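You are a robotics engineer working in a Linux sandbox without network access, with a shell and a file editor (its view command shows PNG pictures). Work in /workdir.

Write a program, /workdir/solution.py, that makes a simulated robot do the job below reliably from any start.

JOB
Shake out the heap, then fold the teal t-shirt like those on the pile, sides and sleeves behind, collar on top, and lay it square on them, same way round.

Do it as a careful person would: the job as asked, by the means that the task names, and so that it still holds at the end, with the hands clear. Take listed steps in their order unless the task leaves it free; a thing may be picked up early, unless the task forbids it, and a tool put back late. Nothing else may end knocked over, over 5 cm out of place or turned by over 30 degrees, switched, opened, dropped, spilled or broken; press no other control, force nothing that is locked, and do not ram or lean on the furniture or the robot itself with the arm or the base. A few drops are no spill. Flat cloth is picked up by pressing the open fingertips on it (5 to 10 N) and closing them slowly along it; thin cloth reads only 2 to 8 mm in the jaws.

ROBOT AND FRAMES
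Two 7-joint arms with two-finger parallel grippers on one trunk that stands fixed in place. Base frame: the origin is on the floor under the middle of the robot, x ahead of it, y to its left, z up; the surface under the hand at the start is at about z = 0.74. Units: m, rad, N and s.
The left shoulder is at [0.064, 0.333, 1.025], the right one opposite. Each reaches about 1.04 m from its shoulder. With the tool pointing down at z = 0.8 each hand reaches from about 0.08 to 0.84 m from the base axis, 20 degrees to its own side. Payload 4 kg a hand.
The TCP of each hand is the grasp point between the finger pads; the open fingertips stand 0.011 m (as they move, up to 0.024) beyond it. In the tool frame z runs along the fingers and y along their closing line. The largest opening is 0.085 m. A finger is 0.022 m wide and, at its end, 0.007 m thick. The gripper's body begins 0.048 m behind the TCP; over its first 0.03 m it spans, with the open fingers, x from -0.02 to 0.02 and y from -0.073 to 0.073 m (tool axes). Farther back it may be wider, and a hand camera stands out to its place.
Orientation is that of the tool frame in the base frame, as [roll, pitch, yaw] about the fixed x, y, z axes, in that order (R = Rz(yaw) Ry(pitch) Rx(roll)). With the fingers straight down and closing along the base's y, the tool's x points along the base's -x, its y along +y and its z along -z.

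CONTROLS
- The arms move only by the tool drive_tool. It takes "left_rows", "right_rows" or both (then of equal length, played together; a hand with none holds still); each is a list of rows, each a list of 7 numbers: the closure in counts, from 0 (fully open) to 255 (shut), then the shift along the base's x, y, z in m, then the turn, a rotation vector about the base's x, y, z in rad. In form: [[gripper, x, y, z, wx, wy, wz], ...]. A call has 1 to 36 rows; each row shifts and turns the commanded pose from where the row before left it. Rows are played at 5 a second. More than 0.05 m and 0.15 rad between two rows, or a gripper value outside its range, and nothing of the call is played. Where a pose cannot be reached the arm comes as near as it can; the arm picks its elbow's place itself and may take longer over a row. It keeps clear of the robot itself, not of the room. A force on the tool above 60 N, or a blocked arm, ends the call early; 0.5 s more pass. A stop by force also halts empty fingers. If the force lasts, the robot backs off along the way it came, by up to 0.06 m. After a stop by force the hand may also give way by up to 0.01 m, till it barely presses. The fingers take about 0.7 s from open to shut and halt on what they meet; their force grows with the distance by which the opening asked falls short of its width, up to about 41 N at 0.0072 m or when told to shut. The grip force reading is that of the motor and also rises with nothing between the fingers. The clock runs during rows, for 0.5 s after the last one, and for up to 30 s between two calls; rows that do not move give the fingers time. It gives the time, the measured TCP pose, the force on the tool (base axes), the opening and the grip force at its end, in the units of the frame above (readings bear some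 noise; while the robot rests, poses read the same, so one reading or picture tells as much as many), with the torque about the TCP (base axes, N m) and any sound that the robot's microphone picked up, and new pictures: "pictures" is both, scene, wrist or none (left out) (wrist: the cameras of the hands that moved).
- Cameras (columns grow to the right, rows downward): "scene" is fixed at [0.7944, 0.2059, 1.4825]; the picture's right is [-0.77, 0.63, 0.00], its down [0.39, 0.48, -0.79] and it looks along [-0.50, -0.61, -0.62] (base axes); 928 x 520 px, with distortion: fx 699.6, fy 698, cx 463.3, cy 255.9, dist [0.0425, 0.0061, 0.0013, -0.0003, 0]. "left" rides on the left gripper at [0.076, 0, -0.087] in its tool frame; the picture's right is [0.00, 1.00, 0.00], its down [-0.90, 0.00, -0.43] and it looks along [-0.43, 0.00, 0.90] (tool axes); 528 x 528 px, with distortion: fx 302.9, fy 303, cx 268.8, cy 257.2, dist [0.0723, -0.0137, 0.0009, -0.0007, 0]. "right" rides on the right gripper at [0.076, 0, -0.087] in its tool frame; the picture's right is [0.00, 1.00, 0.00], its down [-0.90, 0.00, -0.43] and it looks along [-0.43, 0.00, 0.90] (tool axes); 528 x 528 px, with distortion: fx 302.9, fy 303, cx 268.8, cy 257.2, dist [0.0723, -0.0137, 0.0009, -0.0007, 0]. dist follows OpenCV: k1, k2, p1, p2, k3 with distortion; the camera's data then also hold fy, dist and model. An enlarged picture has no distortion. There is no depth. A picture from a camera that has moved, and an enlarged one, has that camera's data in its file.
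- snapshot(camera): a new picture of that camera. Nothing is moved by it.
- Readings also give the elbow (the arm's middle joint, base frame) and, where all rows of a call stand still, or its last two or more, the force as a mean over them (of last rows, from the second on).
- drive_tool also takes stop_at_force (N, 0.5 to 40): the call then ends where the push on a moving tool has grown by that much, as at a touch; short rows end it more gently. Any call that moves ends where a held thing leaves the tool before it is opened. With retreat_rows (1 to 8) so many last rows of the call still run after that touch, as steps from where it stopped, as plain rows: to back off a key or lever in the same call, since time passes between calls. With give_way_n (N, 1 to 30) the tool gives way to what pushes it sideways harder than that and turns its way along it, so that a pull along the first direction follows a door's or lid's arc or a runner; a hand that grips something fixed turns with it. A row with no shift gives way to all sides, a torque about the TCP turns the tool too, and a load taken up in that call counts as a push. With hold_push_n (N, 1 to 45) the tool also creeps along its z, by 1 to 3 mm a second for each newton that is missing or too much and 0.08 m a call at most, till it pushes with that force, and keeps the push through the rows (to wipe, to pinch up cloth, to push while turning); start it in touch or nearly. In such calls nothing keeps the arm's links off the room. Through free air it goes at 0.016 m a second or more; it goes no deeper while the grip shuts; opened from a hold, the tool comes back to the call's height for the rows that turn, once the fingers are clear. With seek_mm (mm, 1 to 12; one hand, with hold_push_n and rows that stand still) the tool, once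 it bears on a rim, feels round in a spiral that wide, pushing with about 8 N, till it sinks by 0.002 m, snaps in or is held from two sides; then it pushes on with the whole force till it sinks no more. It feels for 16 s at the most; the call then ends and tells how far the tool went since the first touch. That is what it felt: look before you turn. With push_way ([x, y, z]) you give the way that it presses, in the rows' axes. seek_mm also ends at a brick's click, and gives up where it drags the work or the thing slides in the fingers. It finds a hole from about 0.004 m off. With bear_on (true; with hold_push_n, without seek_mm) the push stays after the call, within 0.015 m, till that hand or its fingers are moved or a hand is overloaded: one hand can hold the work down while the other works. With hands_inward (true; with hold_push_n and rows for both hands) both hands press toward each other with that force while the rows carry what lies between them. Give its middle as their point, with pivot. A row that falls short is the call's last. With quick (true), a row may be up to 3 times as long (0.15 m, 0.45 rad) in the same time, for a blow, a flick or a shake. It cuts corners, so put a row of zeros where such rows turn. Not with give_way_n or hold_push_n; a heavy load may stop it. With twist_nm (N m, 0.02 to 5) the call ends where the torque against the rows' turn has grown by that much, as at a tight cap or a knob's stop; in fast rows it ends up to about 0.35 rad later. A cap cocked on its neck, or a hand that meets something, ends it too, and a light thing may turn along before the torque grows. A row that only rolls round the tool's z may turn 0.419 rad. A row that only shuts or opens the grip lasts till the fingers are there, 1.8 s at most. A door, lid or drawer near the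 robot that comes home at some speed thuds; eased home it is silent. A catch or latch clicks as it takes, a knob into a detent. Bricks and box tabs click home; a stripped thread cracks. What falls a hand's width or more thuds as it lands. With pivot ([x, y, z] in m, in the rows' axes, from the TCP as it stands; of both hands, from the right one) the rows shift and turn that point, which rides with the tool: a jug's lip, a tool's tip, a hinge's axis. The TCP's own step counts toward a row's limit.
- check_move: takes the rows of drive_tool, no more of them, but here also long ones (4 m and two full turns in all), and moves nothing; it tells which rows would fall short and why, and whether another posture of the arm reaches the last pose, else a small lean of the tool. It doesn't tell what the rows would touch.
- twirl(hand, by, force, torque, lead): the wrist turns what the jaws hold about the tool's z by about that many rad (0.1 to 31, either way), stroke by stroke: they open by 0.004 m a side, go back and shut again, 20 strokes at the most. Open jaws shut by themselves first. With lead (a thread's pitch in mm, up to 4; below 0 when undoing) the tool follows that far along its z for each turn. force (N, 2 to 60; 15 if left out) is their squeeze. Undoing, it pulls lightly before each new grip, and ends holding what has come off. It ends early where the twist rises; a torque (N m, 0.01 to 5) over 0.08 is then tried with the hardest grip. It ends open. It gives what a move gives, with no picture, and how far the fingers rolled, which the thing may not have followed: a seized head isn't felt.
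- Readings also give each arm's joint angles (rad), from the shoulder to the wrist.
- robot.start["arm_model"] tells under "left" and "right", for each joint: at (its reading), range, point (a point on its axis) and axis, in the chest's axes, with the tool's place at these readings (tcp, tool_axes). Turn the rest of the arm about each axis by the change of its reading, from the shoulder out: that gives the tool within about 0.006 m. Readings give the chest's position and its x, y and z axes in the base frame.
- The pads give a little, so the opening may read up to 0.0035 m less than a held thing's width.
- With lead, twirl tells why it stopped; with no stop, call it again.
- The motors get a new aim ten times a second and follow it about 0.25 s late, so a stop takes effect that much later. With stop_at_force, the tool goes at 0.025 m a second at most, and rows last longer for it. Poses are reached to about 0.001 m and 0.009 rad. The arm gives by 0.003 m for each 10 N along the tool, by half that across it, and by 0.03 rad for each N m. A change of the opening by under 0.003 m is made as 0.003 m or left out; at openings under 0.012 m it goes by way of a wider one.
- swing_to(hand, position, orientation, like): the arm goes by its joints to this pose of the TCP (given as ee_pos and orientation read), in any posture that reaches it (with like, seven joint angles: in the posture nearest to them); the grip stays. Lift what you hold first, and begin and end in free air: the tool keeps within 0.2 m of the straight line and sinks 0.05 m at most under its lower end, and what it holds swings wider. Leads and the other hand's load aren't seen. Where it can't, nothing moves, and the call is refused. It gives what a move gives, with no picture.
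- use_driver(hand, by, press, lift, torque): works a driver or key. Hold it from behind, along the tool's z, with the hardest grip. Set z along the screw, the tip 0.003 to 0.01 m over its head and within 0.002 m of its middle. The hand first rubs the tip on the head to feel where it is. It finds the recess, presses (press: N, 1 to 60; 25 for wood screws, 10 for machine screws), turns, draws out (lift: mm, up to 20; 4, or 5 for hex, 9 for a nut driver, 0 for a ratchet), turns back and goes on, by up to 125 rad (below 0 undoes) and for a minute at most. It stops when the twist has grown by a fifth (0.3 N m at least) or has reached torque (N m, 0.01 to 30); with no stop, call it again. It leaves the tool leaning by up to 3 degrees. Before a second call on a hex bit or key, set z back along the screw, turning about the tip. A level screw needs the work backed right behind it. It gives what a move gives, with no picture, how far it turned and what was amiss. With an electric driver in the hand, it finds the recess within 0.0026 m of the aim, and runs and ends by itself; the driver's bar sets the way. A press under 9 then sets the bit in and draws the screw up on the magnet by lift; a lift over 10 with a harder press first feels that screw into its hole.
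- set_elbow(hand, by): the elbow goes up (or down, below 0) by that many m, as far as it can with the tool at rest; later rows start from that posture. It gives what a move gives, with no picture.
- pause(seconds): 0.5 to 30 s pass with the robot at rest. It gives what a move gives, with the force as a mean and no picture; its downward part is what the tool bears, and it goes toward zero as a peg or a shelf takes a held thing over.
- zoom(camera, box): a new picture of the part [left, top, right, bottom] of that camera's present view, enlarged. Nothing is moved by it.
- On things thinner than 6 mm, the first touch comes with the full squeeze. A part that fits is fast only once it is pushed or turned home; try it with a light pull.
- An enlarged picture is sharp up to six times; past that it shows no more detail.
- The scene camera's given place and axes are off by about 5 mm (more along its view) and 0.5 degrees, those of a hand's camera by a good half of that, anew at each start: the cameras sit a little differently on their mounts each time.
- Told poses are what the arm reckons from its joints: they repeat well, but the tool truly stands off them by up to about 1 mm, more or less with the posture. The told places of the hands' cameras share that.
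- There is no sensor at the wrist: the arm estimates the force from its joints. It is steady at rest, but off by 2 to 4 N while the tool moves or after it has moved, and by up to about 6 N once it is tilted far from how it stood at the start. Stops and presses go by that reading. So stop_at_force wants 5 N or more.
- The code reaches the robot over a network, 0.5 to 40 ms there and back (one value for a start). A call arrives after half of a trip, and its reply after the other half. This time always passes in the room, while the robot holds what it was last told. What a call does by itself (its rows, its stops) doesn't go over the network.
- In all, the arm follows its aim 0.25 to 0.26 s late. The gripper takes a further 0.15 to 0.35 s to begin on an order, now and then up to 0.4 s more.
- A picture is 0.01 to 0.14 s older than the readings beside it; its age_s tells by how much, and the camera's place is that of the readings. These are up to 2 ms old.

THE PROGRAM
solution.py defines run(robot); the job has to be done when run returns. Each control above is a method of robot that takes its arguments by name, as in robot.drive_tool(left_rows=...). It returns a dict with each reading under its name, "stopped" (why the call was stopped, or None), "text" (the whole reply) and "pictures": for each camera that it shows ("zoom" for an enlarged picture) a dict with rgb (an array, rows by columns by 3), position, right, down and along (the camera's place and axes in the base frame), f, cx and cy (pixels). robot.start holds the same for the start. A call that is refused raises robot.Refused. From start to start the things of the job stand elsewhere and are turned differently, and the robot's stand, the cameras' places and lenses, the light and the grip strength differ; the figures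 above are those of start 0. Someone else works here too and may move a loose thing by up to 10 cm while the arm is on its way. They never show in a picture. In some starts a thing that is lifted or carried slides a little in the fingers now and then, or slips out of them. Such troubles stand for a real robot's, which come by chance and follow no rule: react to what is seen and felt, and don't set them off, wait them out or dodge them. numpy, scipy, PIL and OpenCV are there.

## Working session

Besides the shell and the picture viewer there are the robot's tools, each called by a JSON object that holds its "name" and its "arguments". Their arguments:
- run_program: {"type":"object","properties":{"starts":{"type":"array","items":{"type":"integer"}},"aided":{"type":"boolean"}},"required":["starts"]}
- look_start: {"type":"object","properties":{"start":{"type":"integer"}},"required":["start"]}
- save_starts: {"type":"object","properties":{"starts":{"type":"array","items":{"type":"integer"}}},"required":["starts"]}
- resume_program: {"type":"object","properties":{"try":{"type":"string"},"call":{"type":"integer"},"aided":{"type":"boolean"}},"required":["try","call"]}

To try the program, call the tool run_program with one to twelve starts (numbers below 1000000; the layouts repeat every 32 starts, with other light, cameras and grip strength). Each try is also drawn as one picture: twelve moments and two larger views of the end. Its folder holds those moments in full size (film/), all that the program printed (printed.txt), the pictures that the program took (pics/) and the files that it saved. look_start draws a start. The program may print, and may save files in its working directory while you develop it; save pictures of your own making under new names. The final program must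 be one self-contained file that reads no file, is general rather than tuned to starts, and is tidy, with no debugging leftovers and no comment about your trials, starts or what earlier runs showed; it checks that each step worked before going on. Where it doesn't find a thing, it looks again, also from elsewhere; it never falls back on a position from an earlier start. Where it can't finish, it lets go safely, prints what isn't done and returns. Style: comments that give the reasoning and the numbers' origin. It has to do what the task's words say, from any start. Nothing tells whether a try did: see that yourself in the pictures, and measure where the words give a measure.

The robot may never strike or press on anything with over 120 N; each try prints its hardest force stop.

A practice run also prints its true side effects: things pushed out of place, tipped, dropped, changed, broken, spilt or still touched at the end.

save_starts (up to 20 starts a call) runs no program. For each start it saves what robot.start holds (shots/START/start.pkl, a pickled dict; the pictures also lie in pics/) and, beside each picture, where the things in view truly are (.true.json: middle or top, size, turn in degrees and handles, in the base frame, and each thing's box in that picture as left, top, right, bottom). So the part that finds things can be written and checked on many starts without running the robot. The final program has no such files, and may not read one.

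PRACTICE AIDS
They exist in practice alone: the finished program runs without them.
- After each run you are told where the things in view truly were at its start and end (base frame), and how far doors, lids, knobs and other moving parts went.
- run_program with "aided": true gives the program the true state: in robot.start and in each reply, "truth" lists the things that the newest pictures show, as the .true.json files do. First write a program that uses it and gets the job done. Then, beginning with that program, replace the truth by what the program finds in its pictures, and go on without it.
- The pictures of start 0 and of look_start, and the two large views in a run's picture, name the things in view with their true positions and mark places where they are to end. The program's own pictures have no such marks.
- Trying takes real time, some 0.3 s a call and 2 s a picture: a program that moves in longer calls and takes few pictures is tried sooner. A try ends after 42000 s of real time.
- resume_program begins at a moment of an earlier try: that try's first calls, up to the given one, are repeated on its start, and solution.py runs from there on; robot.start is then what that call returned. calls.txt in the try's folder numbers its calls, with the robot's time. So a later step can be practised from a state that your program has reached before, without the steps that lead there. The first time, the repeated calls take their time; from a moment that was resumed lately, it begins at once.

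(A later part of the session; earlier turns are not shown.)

View /workdir/v/a.png

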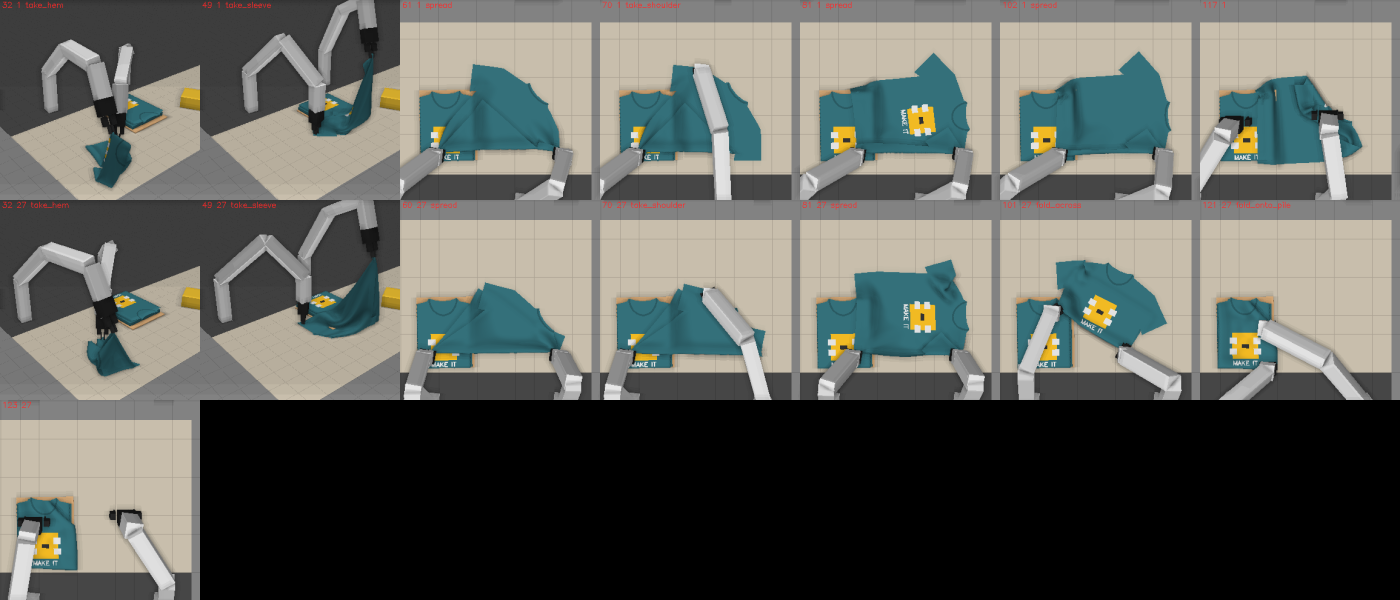

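```bash
cd /workdir; wc -l fold.py; sed -n 1,330p fold.py
```

```text
785 fold.py
"""Shake out a heaped t-shirt, fold it like those on the pile and lay it on them.

Opening.  Whatever point of a shirt is held, the cloth that hangs lowest is a hem
corner or a sleeve, and from either of those it is the other one across the
diagonal.  So the hands take the lowest tip in turn; the tip is first trailed onto
the table, where one picture gives its place.  Laid down from the diagonal, the shirt
shows the shoulder above the held hem corner, and from that side it hangs flat.

Folding.  Cloth that is lifted along a line falls into a fold on that line.  The
shirt is lifted by the cross fold, which puts the hem behind, and then by one side
fold, which puts that side and sleeve behind.  The other side goes under as the shirt
is lowered onto the pile in a zigzag.

Lengths are in m and angles in degrees.  A garment's own axes are x towards its collar
and y to the left of that, seen from above.
"""
import cv2
import numpy as np
from scipy.optimize import least_squares
from scipy.spatial.transform import Rotation

HANDS = ('left', 'right')
TABLE = 0.74
PILE_TOP = TABLE + 0.044        # a board of 0.006 and two shirts of 0.019 each

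# The arm's links, from its model.  Poses are planned for the fingertips, where the
# cloth leaves the hand; they stand 0.011 to 0.024 beyond the TCP.
UPPER_ARM, FOREARM, WRIST_TO_TCP, TCP_TO_TIP = 0.42, 0.314, 0.309, 0.022
WIDE = 0.085
EMPTY = 0.0008                  # shut jaws read 0, one layer of jersey 0.0012


def mirrored(half):
    half = np.array(half, float)
    return np.vstack([half, half[::-1] * [1, -1]])


# Outlines measured in pictures from above, with the middle of the print as origin.
HEM, SEAM, COLLAR = -0.37, 0.23, 0.252
CROSS_FOLD, SIDE_FOLD = -0.113, 0.137
SHOULDER = (0.202, 0.222)
NECK = [(0.235, 0.085), (COLLAR, 0.072), (0.238, 0.04)]
SLEEVE = [(0.015, SEAM), (-0.012, 0.255), (0.10, 0.347)]
SHIRT = mirrored([(HEM, SEAM), *SLEEVE, SHOULDER, *NECK])
HALVED = mirrored([(CROSS_FOLD, SEAM), *SLEEVE, SHOULDER, *NECK])
FOLDED = mirrored([(-0.109, 0.138), (0.216, 0.138), (0.228, 0.085), (0.242, 0.072), (0.23, 0.04)])
PRINT_AREA = 0.013              # its yellow part, in square metres
PINCH_WIDTH = 0.05
FOLD_PINCH_WIDTH = 0.05
PUSH = 7


class Setback(Exception):
    """A step did not work; the shirt has to be put down and looked at afresh."""


def heading(angle):
    return np.array([np.cos(np.radians(angle)), np.sin(np.radians(angle))])


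def bearing(vector):
    return np.degrees(np.arctan2(vector[1], vector[0]))


def wrapped(angle):
    return (angle + 180) % 360 - 180


def placed(pose, points):
    """Points in a garment's own axes, for the garment at pose (x, y, angle)."""
    c, s = heading(pose[2])
    return np.asarray(points, float) @ [[c, s], [-s, c]] + pose[:2]


def own(pose, points):
    """The inverse of placed."""
    c, s = heading(pose[2])
    return (np.asarray(points, float) - pose[:2]) @ [[c, -s], [s, c]]


# ------------------------------------------------------------------------ vision

CELL = 0.0025
ORIGIN = np.array([0.1, -0.85])
GRID = np.stack(np.meshgrid(np.arange(400), np.arange(600), indexing='ij'), -1) * CELL + ORIGIN


def project(picture, points):
    """The pixels of base frame points."""
    p = points - np.asarray(picture['position'])
    depth = p @ picture['along']
    x, y = (p @ picture[axis] / np.maximum(depth, 1e-3) for axis in ('right', 'down'))
    x, y = np.clip(x, -1.6, 1.6), np.clip(y, -1.6, 1.6)     # the lens model ends there
    k1, k2, p1, p2, k3 = picture.get('dist', np.zeros(5))
    r2 = x * x + y * y
    gain = 1 + r2 * (k1 + r2 * (k2 + r2 * k3))
    u = (x * gain + 2 * p1 * x * y + p2 * (r2 + 2 * x * x)) * picture['f'] + picture['cx']
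    v = (y * gain + 2 * p2 * x * y + p1 * (r2 + 2 * y * y)) * picture.get('fy', picture['f']) + picture['cy']
    return u.astype(np.float32), v.astype(np.float32)


def disc(radius):
    return cv2.getStructuringElement(cv2.MORPH_ELLIPSE, (2 * round(radius / CELL) + 1,) * 2)


def area_of(outline, margin=0.0):
    """The cells that an outline covers, grown or shrunk by a margin."""
    cells = np.zeros(GRID.shape[:2], np.uint8)
    corners = (np.asarray(outline) - ORIGIN)[:, ::-1] / CELL
    cv2.fillPoly(cells, [np.round(corners).astype(np.int32)], 1)
    return (cv2.dilate if margin > 0 else cv2.erode)(cells, disc(abs(margin))) > 0


def blobs(cells, least):
    """The connected parts of at least that area, the largest first."""
    count, labels, stats, _ = cv2.connectedComponentsWithStats(cells.astype(np.uint8))
    sizes = stats[:, cv2.CC_STAT_AREA] * CELL ** 2
    return [labels == i for i in sorted(range(1, count), key=lambda i: -sizes[i]) if sizes[i] >= least]


def sample(image, points):
    """Values of a map at points between its cells."""
    at = np.clip((np.asarray(points) - ORIGIN) / CELL, 0, np.array(image.shape) - 1.001)
    i, j = at.astype(int).T
    a, b = (at % 1).T
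    return ((image[i, j] * (1 - b) + image[i, j + 1] * b) * (1 - a)
            + (image[i + 1, j] * (1 - b) + image[i + 1, j + 1] * b) * a)


def along_edges(outline, step=0.008):
    return np.vstack([np.linspace(a, b, max(1, round(np.linalg.norm(b - a) / step)), endpoint=False)
                      for a, b in zip(outline, np.roll(outline, -1, 0))])


class Photo:
    """A picture from an open hand, with what is needed to leave the robot out of it."""

    def __init__(self, picture, other_arm):
        self.picture = picture
        self.eye = np.asarray(picture['position'])
        self.other_arm = other_arm      # as balls: (middle, radius)
        rgb = cv2.GaussianBlur(np.asarray(picture['rgb'], np.float32), (0, 0), 0.8) + 1
        v, u = np.indices(rgb.shape[:2])
        u, v = (u - picture['cx']) / picture['f'], (v - picture['cy']) / picture['f']
        # The open fingers reach into the picture's lower corners, the palm into its bottom.
        clear = ~((v > 0.11) & (abs(u) > 0.31) | (v > 0.55))
        self.clear = clear.astype(np.uint8)
        # Table and walls are near grey, so they give the colour cast.
        grey = clear & (rgb.min(2) > 0.62 * rgb.max(2)) & (rgb.min(2) > 60)
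        cast = np.median(rgb[grey], 0) if grey.sum() > 2000 else np.ones(3)
        self.rgb = rgb / (cast / cast.mean()).astype(np.float32)


class TopView:
    """The photos merged into a map of the level plane at one height."""

    def __init__(self, photos, height):
        plane = np.dstack([GRID, np.full(GRID.shape[:2], height)])
        best = np.zeros(GRID.shape[:2])
        self.rgb = np.ones(plane.shape, np.float32)
        for photo in photos:
            u, v = project(photo.picture, plane)
            ray = plane - photo.eye
            ray /= np.linalg.norm(ray, axis=2, keepdims=True)
            # The steepest view counts, since it shifts raised cloth the least.
            steep = -ray[..., 2] * cv2.remap(photo.clear, u, v, cv2.INTER_NEAREST)
            for middle, radius in photo.other_arm:
                offset = middle - photo.eye
                steep[ray @ offset > np.sqrt(max(offset @ offset - radius ** 2, 0))] = 0
            seen = cv2.remap(photo.rgb, u, v, cv2.INTER_LINEAR, borderMode=cv2.BORDER_REPLICATE)
            self.rgb[steep > best] = seen[steep > best]
            best = np.maximum(best, steep)
        self.known = best > 0.5
        red, green, blue = self.rgb.transpose(2, 0, 1)
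        # Red over the other two is 0.45 to 0.7 in the teal cloth, over 0.85 elsewhere.
        teal = self.known & (red < 0.39 * (green + blue)) & (green + blue > 2 * red + 16)
        teal = cv2.morphologyEx(teal.astype(np.uint8), cv2.MORPH_OPEN, disc(CELL)) > 0
        # Yellow with cloth round it is the print; the white parts of that are holes to fill.
        yellow = self.known & (blue < 0.66 * green) & (red > green) & (red > 60)
        self.print = np.zeros_like(teal)
        for blob in blobs(yellow, 0.0004):
            rim = (cv2.dilate(blob.astype(np.uint8), disc(0.015)) > 0) & ~blob & self.known
            if teal[rim].mean() > 0.3:
                self.print |= blob
        cloth = cv2.morphologyEx((teal | self.print).astype(np.uint8), cv2.MORPH_CLOSE, disc(0.005))
        contours, _ = cv2.findContours(cloth, cv2.RETR_EXTERNAL, cv2.CHAIN_APPROX_SIMPLE)
        self.cloth = (cv2.drawContours(cloth, contours, -1, 1, -1) > 0) & self.known

    def hide(self, cells):
        self.known = self.known & ~cells
        self.cloth = self.cloth & ~cells
        self.print = self.print & ~cells
        return self

    def fit(self, outline, guesses):
        """The pose that lays an outline on the cloth's edges, and the share of it that agrees."""
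        bare = cv2.dilate((self.known & ~self.cloth).astype(np.uint8), disc(CELL)) > 0
        edge = self.cloth & bare
        gap = cv2.distanceTransform((~edge).astype(np.uint8), cv2.DIST_L2, 5) * CELL
        known = cv2.erode(self.known.astype(np.uint8), disc(0.005)).astype(np.float32)
        points = along_edges(outline)

        def agreement(pose, within):
            at = placed(pose, points)
            seen = sample(known, at)
            # Points that can't be seen count a little against a pose.
            return (seen * np.clip(1.5 - sample(gap, at) / within, 0, 1)).sum() / (seen.sum() + 15)

        pose = np.array(max(guesses, key=lambda guess: agreement(np.array(guess), 0.02)), float)
        for scale in (0.015, 0.004):
            seen = points[sample(known, placed(pose, points)) > 0.5]
            if len(seen) > 10:
                pose = least_squares(lambda p: sample(gap, placed(p, seen)), pose, loss='cauchy', f_scale=scale,
                                     x_scale=[0.01, 0.01, 3], diff_step=None, max_nfev=40).x
        return pose, agreement(pose, 0.008)

    def search(self, outline):
        """For each turn of an outline, the place where it covers the most cloth and the least table."""
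        coarse = 4
        votes = np.where(self.cloth, 1, -1).astype(np.float32) * self.known
        votes = cv2.resize(votes, None, fx=1 / coarse, fy=1 / coarse, interpolation=cv2.INTER_AREA)
        reach = int(np.linalg.norm(outline, axis=1).max() / (coarse * CELL)) + 1
        found = []
        for angle in range(-180, 180, 5):
            stencil = np.zeros((2 * reach + 1,) * 2, np.float32)
            corners = placed(np.array([0, 0, angle]), outline)[:, ::-1] / (coarse * CELL) + reach
            cv2.fillPoly(stencil, [np.round(corners).astype(np.int32)], 1)
            score = cv2.filter2D(votes, -1, stencil, borderType=cv2.BORDER_CONSTANT)
            cell = np.array(np.unravel_index(score.argmax(), score.shape))
            found.append((score.max(), [*(ORIGIN + (cell * coarse + (coarse - 1) / 2) * CELL), angle]))
        found.sort(key=lambda entry: -entry[0])
        return [pose for score, pose in found if score >= 0.9 * found[0][0]] or [found[0][1]]

    def prints(self):
        """The middles of the prints that show nearly whole."""
        joined = cv2.morphologyEx(self.print.astype(np.uint8), cv2.MORPH_CLOSE, disc(0.005))
        return [GRID[blob].mean(0) for blob in blobs(joined, 0.8 * PRINT_AREA)]

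    def covered(self, outline):
        """The share of the visible cells inside an outline that show cloth."""
        inside = area_of(outline, -0.008) & self.known
        return self.cloth[inside].sum() / max(inside.sum(), 1)


def find_pile(photos):
    """The pose of the pile's top shirt, or None."""
    view = TopView(photos, PILE_TOP)
    fits = [view.fit(FOLDED, [(*middle, angle) for angle in range(-180, 180, 4)]) for middle in view.prints()]
    pose, agreement = max(fits, key=lambda fit: fit[1], default=(None, 0))
    return pose if agreement > 0.55 else None


def find_wall(photo, pile):
    """The y of the wall on the right: the longest straight step in colour that runs along x."""
    view = TopView([photo], TABLE)
    view.hide(cv2.dilate(view.cloth.astype(np.uint8), disc(0.03)) > 0)
    colour = cv2.GaussianBlur(np.log(view.rgb), (0, 0), 1)
    usable = cv2.erode(view.known.astype(np.uint8), disc(0.015)) > 0
    usable &= (abs(GRID[..., 0] - pile[0] - 0.25) < 0.3) & (abs(GRID[..., 1] - pile[1] + 0.7) < 0.17)
    # Shadows change the brightness gradually and leave the tint, so the tint weighs more.
    step = np.roll(colour, 2, 1) - np.roll(colour, -2, 1)
    step = np.dstack([step.mean(2), 4 * (step[..., 0] - step[..., 2])]) * usable[..., None]
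    strength = np.linalg.norm(step.sum(0), axis=1) / (usable.sum(0) + 30)
    return GRID[0, strength.argmax(), 1] if strength.max() > 0.04 else None


# ------------------------------------------------------------------------ motion

def spot(xy, z, yaw, tilt=0.0):
    """A waypoint: the fingertips' place, the camera's side, and the outward tilt that is wanted."""
    return np.array([xy[0], xy[1], z, yaw, tilt], float)


class Arms:
    """Moves the hands along waypoints and watches what they hold."""

    def __init__(self, robot):
        self.robot = robot
        self.state = dict(robot.start)
        chest = np.array(self.state['chest position'])
        self.shoulder = {hand: chest + self.state['arm_model'][hand]['point'][1] for hand in HANDS}
        self.opening = dict.fromkeys(HANDS, WIDE)
        self.holding = set()
        self.at = {}

    def call(self, name, **arguments):
        try:
            reply = getattr(self.robot, name)(**arguments)
        except self.robot.Refused as refusal:
            reply = dict(self.robot.pause(seconds=0.5), stopped=f'refused: {refusal}')
        self.state.update(reply)
        return reply

    def tcp(self, hand):
        return np.array(self.state[hand + '_ee_pos']), Rotation.from_euler('xyz', self.state[hand + '_orientation'])

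    def tip(self, hand):
        position, turn = self.tcp(hand)
        return position + turn.apply([0, 0, TCP_TO_TIP])

    def outward(self, hand, xy):
        return bearing(np.asarray(xy) - self.shoulder[hand][:2])

    def facing(self, hand, xy, z, tilt=0.0):
        """A waypoint with the camera on the far side, where the wrist is in the middle of its range."""
        return spot(xy, z, self.outward(hand, xy), tilt)

    def pose(self, hand, point):
        """The TCP pose for a waypoint.  The tool tilts in the arm's plane, as little as the joints allow."""
        offset = point[:3] - self.shoulder[hand]
        tilt = np.radians(np.arange(-25, 95, 0.25))
        out = np.hypot(*offset[:2]) - (WRIST_TO_TCP + TCP_TO_TIP) * np.sin(tilt)
        up = offset[2] + (WRIST_TO_TCP + TCP_TO_TIP) * np.cos(tilt)
        span = np.hypot(out, up)
        forearm = np.arctan2(out, up) + np.arccos(
            np.clip((span ** 2 + FOREARM ** 2 - UPPER_ARM ** 2) / (2 * span * FOREARM), -1, 1))
        # The elbow allows spans from 0.24 to 0.73 and the wrist bends by 2.04 rad; keep some reserve.
        beyond = (np.maximum(span - 0.70, 0) + np.maximum(0.26 - span, 0)
                  + 0.2 * np.maximum(np.pi - tilt - forearm - 1.92, 0))
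        tilt = tilt[np.argmin(100 * beyond + abs(tilt - np.radians(point[4])))]
        axis = np.append(heading(bearing(offset) - 90), 0)
        turn = Rotation.from_rotvec(axis * tilt) * Rotation.from_euler('xz', [180, point[3]], degrees=True)
        return point[:3] - turn.apply([0, 0, TCP_TO_TIP]), turn

    def row(self, hand, shift=(0, 0, 0), turn=(0, 0, 0)):
        return [float(value) for value in (255 * (1 - self.opening[hand] / WIDE), *shift, *turn)]

    def drive(self, rows, **options):
        return self.call('drive_tool', **{hand + '_rows': rows[hand] for hand in rows}, **options)
```

```bash
cd /workdir; sed -n 330,800p fold.py
```

```text
    def check_hold(self):
        lost = {hand for hand in self.holding if self.state[hand + '_width'] < EMPTY}
        self.holding -= lost
        if lost:
            raise Setback('no cloth in the %s hand' % ' and '.join(sorted(lost)))

    def move(self, paths, speed=0.25, most_rows=24):
        """Take each hand through its waypoints; the hands reach their nth waypoints together."""
        track = {hand: [self.at[hand]] for hand in paths}
        for leg in range(max(map(len, paths.values()))):
            ends = {hand: (track[hand][-1], path[min(leg, len(path) - 1)]) for hand, path in paths.items()}
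            length = max(np.linalg.norm((b - a)[:3]) for a, b in ends.values())
            for count in range(int(length / (0.2 * speed) + 1), 80):
                points = {hand: np.linspace(a, b, count + 1) for hand, (a, b) in ends.items()}
                turns = [Rotation.concatenate([self.pose(hand, p)[1] for p in points[hand]]) for hand in paths]
                if max((turn[1:] * turn[:-1].inv()).magnitude().max() for turn in turns) < 0.28:
                    break
            for hand in paths:
                track[hand] += list(points[hand][1:])
        done, last, stops = 0, len(track[hand]) - 1, 0
        while done < last:
            # Short calls, so that a lost grip is noticed soon.
            upto = done + int(np.ceil((last - done) / np.ceil((last - done) / most_rows)))
            rows = {}
            for hand in paths:
                poses = [self.tcp(hand)] + [self.pose(hand, p) for p in track[hand][done + 1:upto + 1]]
                rows[hand] = [self.row(hand, q - p, (s * r.inv()).as_rotvec())
                              for (p, r), (q, s) in zip(poses, poses[1:])]
            steps = np.vstack(list(rows.values()))
            quick = (np.linalg.norm(steps[:, 1:4], axis=1).max() > 0.0499
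                     or np.linalg.norm(steps[:, 4:], axis=1).max() > 0.1499)
            stopped = self.drive(rows, quick=bool(quick))['stopped']
            if stopped:
                upto = min(range(done, upto + 1), key=lambda i: sum(
                    np.linalg.norm(track[hand][i][:3] - self.tip(hand)) for hand in paths))
                stops += 1
            done = upto
            for hand in paths:
                self.at[hand] = np.append(self.tip(hand), track[hand][done][3:]) if stopped else track[hand][done]
            self.check_hold()
            if stopped and (stops > 2 or 'force' in stopped or 'block' in stopped):
                raise Setback(stopped)

    def feel(self, shifts, force):
        """Creep by the shifts until something resists.  Tells whether it did."""
        count = int(max(map(np.linalg.norm, shifts.values())) / 0.045) + 1
        stopped = self.drive({hand: [self.row(hand, np.divide(shift, count))] * count
                              for hand, shift in shifts.items()}, stop_at_force=force)['stopped']
        for hand in shifts:
            self.at[hand] = np.append(self.tip(hand), self.at[hand][3:])
        self.check_hold()
        return bool(stopped)

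    def grip(self, hands, opening):
        self.opening.update(dict.fromkeys(hands, opening))
        self.holding = self.holding - set(hands) if opening else self.holding | set(hands)
        self.drive({hand: [self.row(hand)] for hand in hands})
        self.check_hold()

    def pinch(self, targets, opening, clearance=0.025):
        """Pick up flat cloth: press the open fingertips on it at the targets and close them slowly."""
        self.opening.update(dict.fromkeys(targets, opening))
        self.move({hand: [p + [0, 0, 0.09, 0, 0], p + [0, 0, clearance, 0, 0]] for hand, p in targets.items()}, 0.4)
        if not self.feel(dict.fromkeys(targets, (0, 0, -clearance - 0.015)), 6):
            raise Setback('nothing under the fingers')
        rows = {hand: [self.row(hand)] * 2 for hand in targets}
        # A row with a shift lasts 0.2 s, which sets the closing to 0.05 m/s.  Small steps
        # are not followed below 0.012, so the last stretch is one row.
        for width in np.arange(opening - 0.01, 0.014, -0.01):
            self.opening.update(dict.fromkeys(targets, width))
            for hand in targets:
                rows[hand].append(self.row(hand, (0, 0, 1e-4)))
        self.opening.update(dict.fromkeys(targets, 0))
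        self.drive({hand: rows[hand] + [self.row(hand)] for hand in targets},
                   hold_push_n=PUSH, push_way=[0, 0, -1])
        for hand in targets:
            self.at[hand] = np.append(self.tip(hand), self.at[hand][3:])
        self.holding |= set(targets)
        self.check_hold()

    def release(self, hands):
        """Open only a little, so that the fingers don't push the cloth about, and rise."""
        self.grip(hands, 0.035)
        self.move({hand: [self.at[hand] + [0, 0, 0.1, 0, 0]] for hand in hands})

    def shake(self, hands):
        stroke = np.array([0, 0, 0.1, 0, 0])
        self.move({hand: [self.at[hand] - stroke, self.at[hand]] * 2 + [self.at[hand]] * 2 for hand in hands}, 0.55)

    def photo(self, hand, picture=None):
        other = HANDS[hand == 'left']
        tcp, turn = self.tcp(other)
        joints = [self.shoulder[other], np.array(self.state[other + '_elbow']),
                  tcp - turn.apply([0, 0, WRIST_TO_TCP]), tcp - turn.apply([0, 0, 0.02])]
        balls = [(point, 0.06) for a, b in zip(joints, joints[1:]) for point in np.linspace(a, b, 10)]
        balls += [(tcp + turn.apply(place), 0.05) for place in ([0.08, 0, -0.11], [0, 0.04, -0.06], [0, -0.04, -0.06])]
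        return Photo(picture or self.call('snapshot', camera=hand)['pictures'][hand], balls)

    def unpark(self, points):
        """From the start posture to the working one: elbow up, wrist straight, camera on the far side."""
        rows = {}
        for hand, y in zip(HANDS, (0.12, -0.28)):
            # Half a turn swings the camera past the hand's right, so first get clear of the wall.
            shift = (np.array([0.45, y, 1.1]) - self.tcp(hand)[0]) / 6
            rows[hand] = [self.row(hand, shift)] * 6 + [self.row(hand, turn=(0, 0, np.pi / 8))] * 8
        self.drive(rows, quick=True)
        for hand, point in points.items():
            position, turn = self.pose(hand, point)
            self.call('swing_to', hand=hand, position=position.tolist(), orientation=turn.as_euler('xyz').tolist(),
                      like=[0, 0.3, 0, 1.2, 0, 1.2, 0])
            self.at[hand] = np.append(self.tip(hand), point[3:])


# ----------------------------------------------------------------------- the job

class Job:
    def __init__(self, robot):
        self.arms = Arms(robot)
        self.photos = []
        self.pile = None        # pose of the print on the pile's top shirt
        self.wall = None        # y of the wall
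        self.right = None       # y where the working strip ends on the wall's side
        self.near = None        # x where it ends on the robot's side

    # -- looking

    def lookouts(self):
        """Both cameras 0.65 m above the table, one over the pile and one over the strip beside it."""
        left, right = (0.2, -0.25) if self.right is None else (self.pile[1], self.right + 0.3)
        return {'left': spot((0.5, left), 1.25, 0, 15), 'right': spot((0.53, right), 1.25, 0, 15)}

    def look(self):
        arms = self.arms
        arms.opening.update(dict.fromkeys(HANDS, WIDE))
        paths = {}
        for hand, lookout in self.lookouts().items():
            # Outward first: rising close to the shoulder would throw the elbow round.
            paths[hand] = [spot(lookout, min(arms.at[hand][2] + 0.15, lookout[2]), 0, 5), lookout]
        arms.move(paths, 0.45)
        self.take_photos()

    def take_photos(self):
        self.photos = [self.arms.photo(hand) for hand in HANDS]
        pile = find_pile(self.photos)
        self.pile = self.pile if pile is None else pile

    def survey(self):
        """Find the pile and the wall, which bound the strip of table that is free to work on."""
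        arms = self.arms
        arms.unpark(self.lookouts())
        self.take_photos()
        for xy in ((0.42, 0.05), (0.42, 0.35), (0.62, 0.2)):
            if self.pile is None:
                arms.move({'left': [spot(xy, 1.2, 0, 15)]}, 0.4)
                self.take_photos()
        if self.pile is None:
            raise LookupError('the pile of folded shirts was not found')
        wall = find_wall(self.photos[1], self.pile)
        # If it isn't seen, allow no more room than the shirt needs.
        self.wall = self.pile[1] - 0.66 if wall is None else wall
        # Farther from the pile than 0.70 the left arm could not help.
        self.right = max(self.wall, self.pile[1] - 0.70)
        # The pile's fold lies at the table's edge, and the hands come no nearer than 0.30.
        self.near = max(0.30, self.pile[0] - 0.07)

    def pile_area(self, margin):
        """The pile with its board and the shirt below, which stand out by up to 0.015."""
        return area_of(placed(self.pile, mirrored([(-0.12, 0.153), (0.27, 0.153)])), margin)

    def support(self, xy):
        on_pile = sample(self.pile_area(0.02), [xy])[0] > 0.5
        return PILE_TOP if on_pile else TABLE

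    def shirt_view(self, photos, height=TABLE + 0.004):
        """The map without the pile, which has the shirt's colour, and with the shirt as its only cloth."""
        view = TopView(photos, height).hide(self.pile_area(0.015))
        # Seen at a slant, the pile's top also hides or mimics cloth beside it.
        corners = np.c_[placed(self.pile, mirrored([(-0.12, 0.15), (0.26, 0.15)])), np.full(4, PILE_TOP)]
        for photo in photos:
            stretch = (photo.eye[2] - height) / (photo.eye[2] - PILE_TOP)
            view.hide(area_of((photo.eye + (corners - photo.eye) * stretch)[:, :2], 0.005))
        parts = blobs(view.cloth, 0.004)
        if not parts:
            raise Setback('the shirt is not in view')
        view.hide(view.cloth & ~parts[0])
        return view

    def extreme(self, hand, direction, expected, inset):
        """Look for the cloth that reaches farthest in a direction; give a point that far inside it."""
        view = self.shirt_view([self.arms.photo(hand)], TABLE + 0.008)
        cloth = cv2.morphologyEx(view.cloth.astype(np.uint8), cv2.MORPH_OPEN, disc(0.005)) > 0
        points = GRID[cloth & (np.linalg.norm(GRID - expected, axis=2) < 0.25)]
        if len(points) < 100:
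            raise Setback('the cloth did not come to lie where it should')
        reach = points @ direction
        tip = points[reach.argmax()]
        # Half-way round a small arc about the tip lies the middle of the cloth behind it.
        arc = points[abs(np.linalg.norm(points - tip, axis=1) - inset) < CELL]
        inward = arc.mean(0) - tip
        return tip + inset * inward / np.linalg.norm(inward)

    # -- shaking out

    def grasp_heap(self):
        """The right hand takes the shirt where it is thickest."""
        arms = self.arms

        def thickest(photos):
            view = self.shirt_view(photos, TABLE + 0.06)
            depth = cv2.distanceTransform(view.cloth.astype(np.uint8), cv2.DIST_L2, 5)
            # The open hand is 0.073 wide on either side.
            depth[GRID[..., 1] < self.wall + 0.11] *= 1e-3
            xy = GRID[depth > 0.9 * depth.max()].mean(0)
            return np.maximum(xy, [0.3, self.wall + 0.11]), view.cloth.sum() * CELL ** 2

        xy, size = thickest(self.photos)
        # Look again from close by, since the heap may have been moved meanwhile.
        arms.move({'right': [spot(xy, 1.02, 0, 10)]}, 0.4)
        if size < 0.08:
            xy, _ = thickest([arms.photo('right')])
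            # So small a heap stands about 0.14 high: shut the fingers in its top layers.
            arms.move({'right': [spot(xy, TABLE + 0.18, 0), spot(xy, TABLE + 0.08, 0)]}, 0.3)
            try:
                return arms.grip(['right'], 0)
            except Setback:
                pass
        arms.pinch({'right': arms.facing('right', xy, self.support(xy))}, WIDE, 0.05)

    def take_hem(self, length):
        """Hang the shirt from the right hand, trail its lowest tip on the table and take that with the left."""
        arms, y = self.arms, self.right
        arms.move({'right': [arms.facing('right', (0.62, y + 0.25), 1.15, 20)],
                   'left': [spot((0.45, self.pile[1] + 0.08), 1.15, -30, 15)]}, most_rows=10)
        arms.move({'right': [arms.facing('right', (0.62, y + 0.33), 1.52)]}, 0.35, most_rows=12)
        arms.shake(['right'])
        # Higher up the hand has to stay farther out, or its elbow swings towards the wall.
        start = np.array([0.48 + max(length - 0.6, 0) * 0.7, y + 0.41])
        end = np.array([0.86, y + 0.16])
        back = (start - end) / np.linalg.norm(start - end)
        expected = end + 0.38 * back
        # Friction holds a trailing cloth in a catenary, so the hand goes sideways faster than down at first.
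        arms.opening['left'] = WIDE
        watch = arms.facing('left', expected + [-0.05, 0.24], 1.05, 25)
        arms.move({'right': [arms.facing('right', start, TABLE + length + 0.02),
                             arms.facing('right', (start + end) / 2, TABLE + length - 0.11),
                             arms.facing('right', end, TABLE + length - 0.31)],
                   'left': [arms.at['left'], arms.at['left'], watch]})
        xy = self.extreme('left', back, expected, 0.03)
        arms.pinch({'left': arms.facing('left', xy, TABLE)}, PINCH_WIDTH, 0.035)

    def take_sleeve(self):
        """The same with the hands changed: from a hem corner, the far sleeve hangs 0.73 down."""
        arms, y = self.arms, self.right
        arms.grip(['right'], WIDE)
        aside = spot((0.55, y + 0.14), 1.12, 0, 15)
        arms.move({'left': [arms.facing('left', (0.5, y + 0.52), 1.0), arms.facing('left', (0.56, y + 0.48), 1.56)],
                   'right': [arms.at['right'] + [-0.05, 0, 0.08, 0, 0], aside]}, 0.35, most_rows=12)
        arms.shake(['left'])
        start, end = np.array([0.5, y + 0.35]), np.array([0.68, y + 0.77])
        back = (start - end) / np.linalg.norm(start - end)
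        expected = end + 0.42 * back
        arms.move({'left': [arms.facing('left', start, TABLE + 0.74),
                            arms.facing('left', (start + end) / 2, TABLE + 0.63),
                            arms.facing('left', end, TABLE + 0.45)],
                   'right': [aside, aside, spot(expected - [0.02, 0.14], 1.05, 0, 15)]})
        xy = self.extreme('right', back, expected, 0.03)
        arms.pinch({'right': arms.facing('right', xy, TABLE)}, PINCH_WIDTH, 0.035)

    def carry(self, line, speed=0.25):
        """Move the held line; each entry gives the right hand's xy, the bearing of the left hand from
        it, and the height.  Both hands turn with the line, and their distance stays."""
        arms = self.arms
        span = arms.at['left'][:3] - arms.at['right'][:3]
        paths = {hand: [] for hand in HANDS}
        for xy, angle, z in line:
            for hand, distance in zip(HANDS, (np.linalg.norm(span), 0)):
                at = xy + distance * heading(angle)
                yaw = arms.at[hand][3] + wrapped(angle - bearing(span))
                paths[hand].append(spot(at, max(z, self.support(at) + 0.02), yaw))
        arms.move(paths, speed)

    def spread(self, depth):
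        """Lift the shirt by both hands, pull it taut, shake it and draw it flat onto the table.

        It hangs by depth.  Drawn towards the robot by as much, it comes to lie behind the hands.
        """
        arms, y = self.arms, self.right + 0.115
        span = np.linalg.norm(arms.at['left'][:3] - arms.at['right'][:3])
        far = min(self.near + depth + 0.02, 0.88)
        paths = {}
        for hand, offset in zip(HANDS, (span, 0)):
            top = spot((min(far, 0.78), y + offset), TABLE + depth + 0.13, -10)
            paths[hand] = [arms.at[hand] * 0.7 + top * 0.3 + [0, 0, 0.05, 0, 0], top]
        # The first waypoints lie no farther apart than the hands do now, so nothing is strained.
        arms.move(paths, 0.35)
        arms.feel({'left': (0, 0.06, 0), 'right': (0, -0.015, 0)}, 8)
        arms.move({'left': [arms.at['left'] - [0, 0.006, 0, 0, 0]]})
        arms.shake(HANDS)
        self.carry([((far, y), 90, TABLE + depth + 0.01),
                    (((far + self.near) / 2 - 0.02, y), 90, TABLE + depth / 2),
                    ((self.near, y), 90, TABLE + 0.04)])
        return np.linalg.norm(arms.at['left'][:2] - arms.at['right'][:2])

    def take_shoulder(self):
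        """The right hand leaves the sleeve for the shoulder on the side of the held hem corner."""
        arms = self.arms
        # That shoulder lies 0.40 along the diagonal and 0.41 off it.
        expected = arms.at['left'][:2] + [0.40, -0.39]
        arms.release(['right'])
        arms.opening['right'] = WIDE
        arms.move({'right': [spot((0.5, self.right + 0.2), 1.0, 0), spot(expected - [0.08, 0.05], 1.1, 0, 20)]}, 0.4)
        # Its corner points 17 degrees towards the sleeve that was held.
        xy = self.extreme('right', heading(-17), expected, 0.03)
        arms.pinch({'right': arms.facing('right', xy, TABLE)}, PINCH_WIDTH)

    def lay_flat(self):
        self.spread(SEAM + SHIRT[:, 1].max())
        self.arms.release(HANDS)

    def shake_out(self, length):
        self.take_hem(length)
        self.take_sleeve()
        self.spread(0.43)
        self.take_shoulder()
        self.lay_flat()

    def turn_over(self, pose):
        """Take the spread shirt by its far side and lay it out again, which puts the other face up."""
        arms = self.arms
        side = np.sign(own(pose, pose[:2] + [1, 0])[1])
        hem, shoulder = placed(pose, [(HEM + 0.035, side * (SEAM - 0.025)), (SHOULDER[0] - 0.025, side * 0.21)])
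        shoulder[1] = max(shoulder[1], self.wall + 0.085)
        arms.pinch({'left': arms.facing('left', hem, TABLE), 'right': arms.facing('right', shoulder, TABLE)},
                   PINCH_WIDTH)
        self.lay_flat()

    # -- folding

    def fold_across(self, view, pose):
        """Lift the shirt by both side seams on the cross fold and draw it down with the collar half on top."""
        arms = self.arms
        middle = placed(pose, (CROSS_FOLD, 0))
        targets = {}
        for hand, side in zip(HANDS, (1, -1)):
            line = middle + side * np.outer(np.arange(0.12, 0.27, CELL), heading(pose[2] + 90))
            cloth = np.flatnonzero(sample(view.cloth, line) > 0.5)
            if not len(cloth):
                raise Setback('a side seam is not where the outline has it')
            xy = line[cloth[-1]] - side * 0.025 * heading(pose[2] + 90)
            # The fingers close across the fold, unless the hand has to tilt: then they must close level.
            near = np.linalg.norm(xy - arms.shoulder[hand][:2]) < 0.68
            targets[hand] = spot(xy, TABLE, pose[2] + 90) if near else arms.facing(hand, xy, TABLE)
        arms.pinch(targets, PINCH_WIDTH)
        # The collar ends 30 degrees to the right, which brings the right side fold within both hands' reach.
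        angle, length = -30, COLLAR - CROSS_FOLD
        span = arms.at['left'][:2] - arms.at['right'][:2]
        end = np.array([self.near + 0.12, self.right + 0.46]) - np.linalg.norm(span) / 2 * heading(angle + 90)
        start = end + length * heading(angle)
        pivot = start + np.linalg.norm(span) * heading(angle + 90)
        turning = [(pivot - np.linalg.norm(span) * heading(a), a, TABLE + length + 0.06) for a in (20, 40, angle + 90)]
        self.carry([(arms.at['right'][:2] + [0.03, 0], bearing(span), TABLE + 0.2)] + turning)
        arms.call('pause', seconds=0.5)
        self.carry([(start, angle + 90, TABLE + length + 0.01),
                    (start - 0.10 * heading(angle), angle + 90, TABLE + length - 0.11),
                    (end + 0.02 * heading(angle), angle + 90, TABLE + 0.05),
                    (end, angle + 90, TABLE + 0.02)])
        arms.release(HANDS)

    def fold_onto_pile(self, view, pose):
        """Lift the halved shirt by its right side fold and lower it onto the pile in a zigzag."""
        arms = self.arms
        # The second hand still has the hem under it, which would hang askew otherwise.
        holds = {'left': CROSS_FOLD + 0.02, 'right': CROSS_FOLD + 0.22}
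        arms.pinch({hand: spot(placed(pose, (x, -SIDE_FOLD)), TABLE, pose[2]) for hand, x in holds.items()},
                   FOLD_PINCH_WIDTH)

        def follow(frames):
            arms.move({hand: [spot(placed(frame, (x, y)), z, frame[2]) for frame, y, z in frames]
                       for hand, x in holds.items()})

        # Peel it off the table in an arc, until it hangs free by the fold's width and the far sleeve.
        hang = SIDE_FOLD + SHIRT[:, 1].max()
        top = PILE_TOP + 0.012
        pile = self.pile + np.append(heading(self.pile[2]) * (-0.109 - CROSS_FOLD), 0)
        between = (pose + pile) / 2 + [0.05, 0, 0]
        follow([(pose, -SIDE_FOLD + 0.02, TABLE + 0.15), (pose + [0.05, 0, 0], -0.02, TABLE + 0.33),
                (between, -0.07, top + hang + 0.03), (pile, -0.07, top + hang + 0.03)])
        arms.call('pause', seconds=1.0)
        # The far side lands first and is drawn to the left fold; then the front comes back over it.
        follow([(pile, -0.07, top + hang), (pile, 0.04, top + 0.37), (pile, SIDE_FOLD, top + 2 * SIDE_FOLD)])
        follow([(pile, 0.05, top + 0.21), (pile, -SIDE_FOLD + 0.03, top + 0.05), (pile, -SIDE_FOLD, top + 0.015)])
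        arms.release(HANDS)

    # -- the whole

    def step(self):
        """Look at the shirt and do what its state calls for.  Tells whether it now lies on the pile."""
        view = self.shirt_view(self.photos)
        prints = view.prints()
        if prints:
            pose, agreement = view.fit(HALVED, [(*prints[0], angle) for angle in range(-180, 180, 4)])
            hem_shows = view.covered(placed(pose, mirrored([(CROSS_FOLD - 0.1, 0.2), (CROSS_FOLD - 0.03, 0.2)])))
            if agreement > 0.5 and hem_shows < 0.2 and abs(pose[2] + 30) < 25:
                self.fold_onto_pile(view, pose)
                return True
        pose, agreement = view.fit(SHIRT, view.search(SHIRT))
        body = view.covered(placed(pose, mirrored([(HEM, SEAM), SHOULDER])))
        pose[2] = wrapped(pose[2])
        in_place = abs(pose[2] + 90) < 30
        print(f'shirt at {pose.round(3)}, outline {agreement:.2f}, body {body:.2f}, print {np.round(prints, 3)}')
        if in_place and body > 0.9 and prints:
            pose[:2] = prints[0]
            self.fold_across(view, pose)
        elif in_place and body > 0.8:
            self.turn_over(pose)
        else:
            self.grasp_heap()
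            self.shake_out(0.58)
        return False

    def let_go(self):
        """Lower what is still held to the table and leave it there."""
        arms = self.arms
        for hand in sorted(arms.holding):
            try:
                if len(arms.holding) == 1:
                    arms.move({hand: [arms.facing(hand, (0.55, self.right + 0.36), TABLE + 0.2)]})
            except Setback:
                pass
            arms.holding.discard(hand)
            arms.grip([hand], WIDE)

    def run(self):
        self.survey()
        for _ in range(MOST_STEPS):
            try:
                finished = self.step()
                self.look()
                if finished:
                    return
            except Setback as setback:
                print('setback:', setback)
                self.let_go()
                self.look()
        print('not done: the shirt could not be folded onto the pile')


MOST_STEPS = 6


def run(robot):
    try:
        Job(robot).run()
    except (LookupError, Setback) as reason:
        print('not done:', reason)
```

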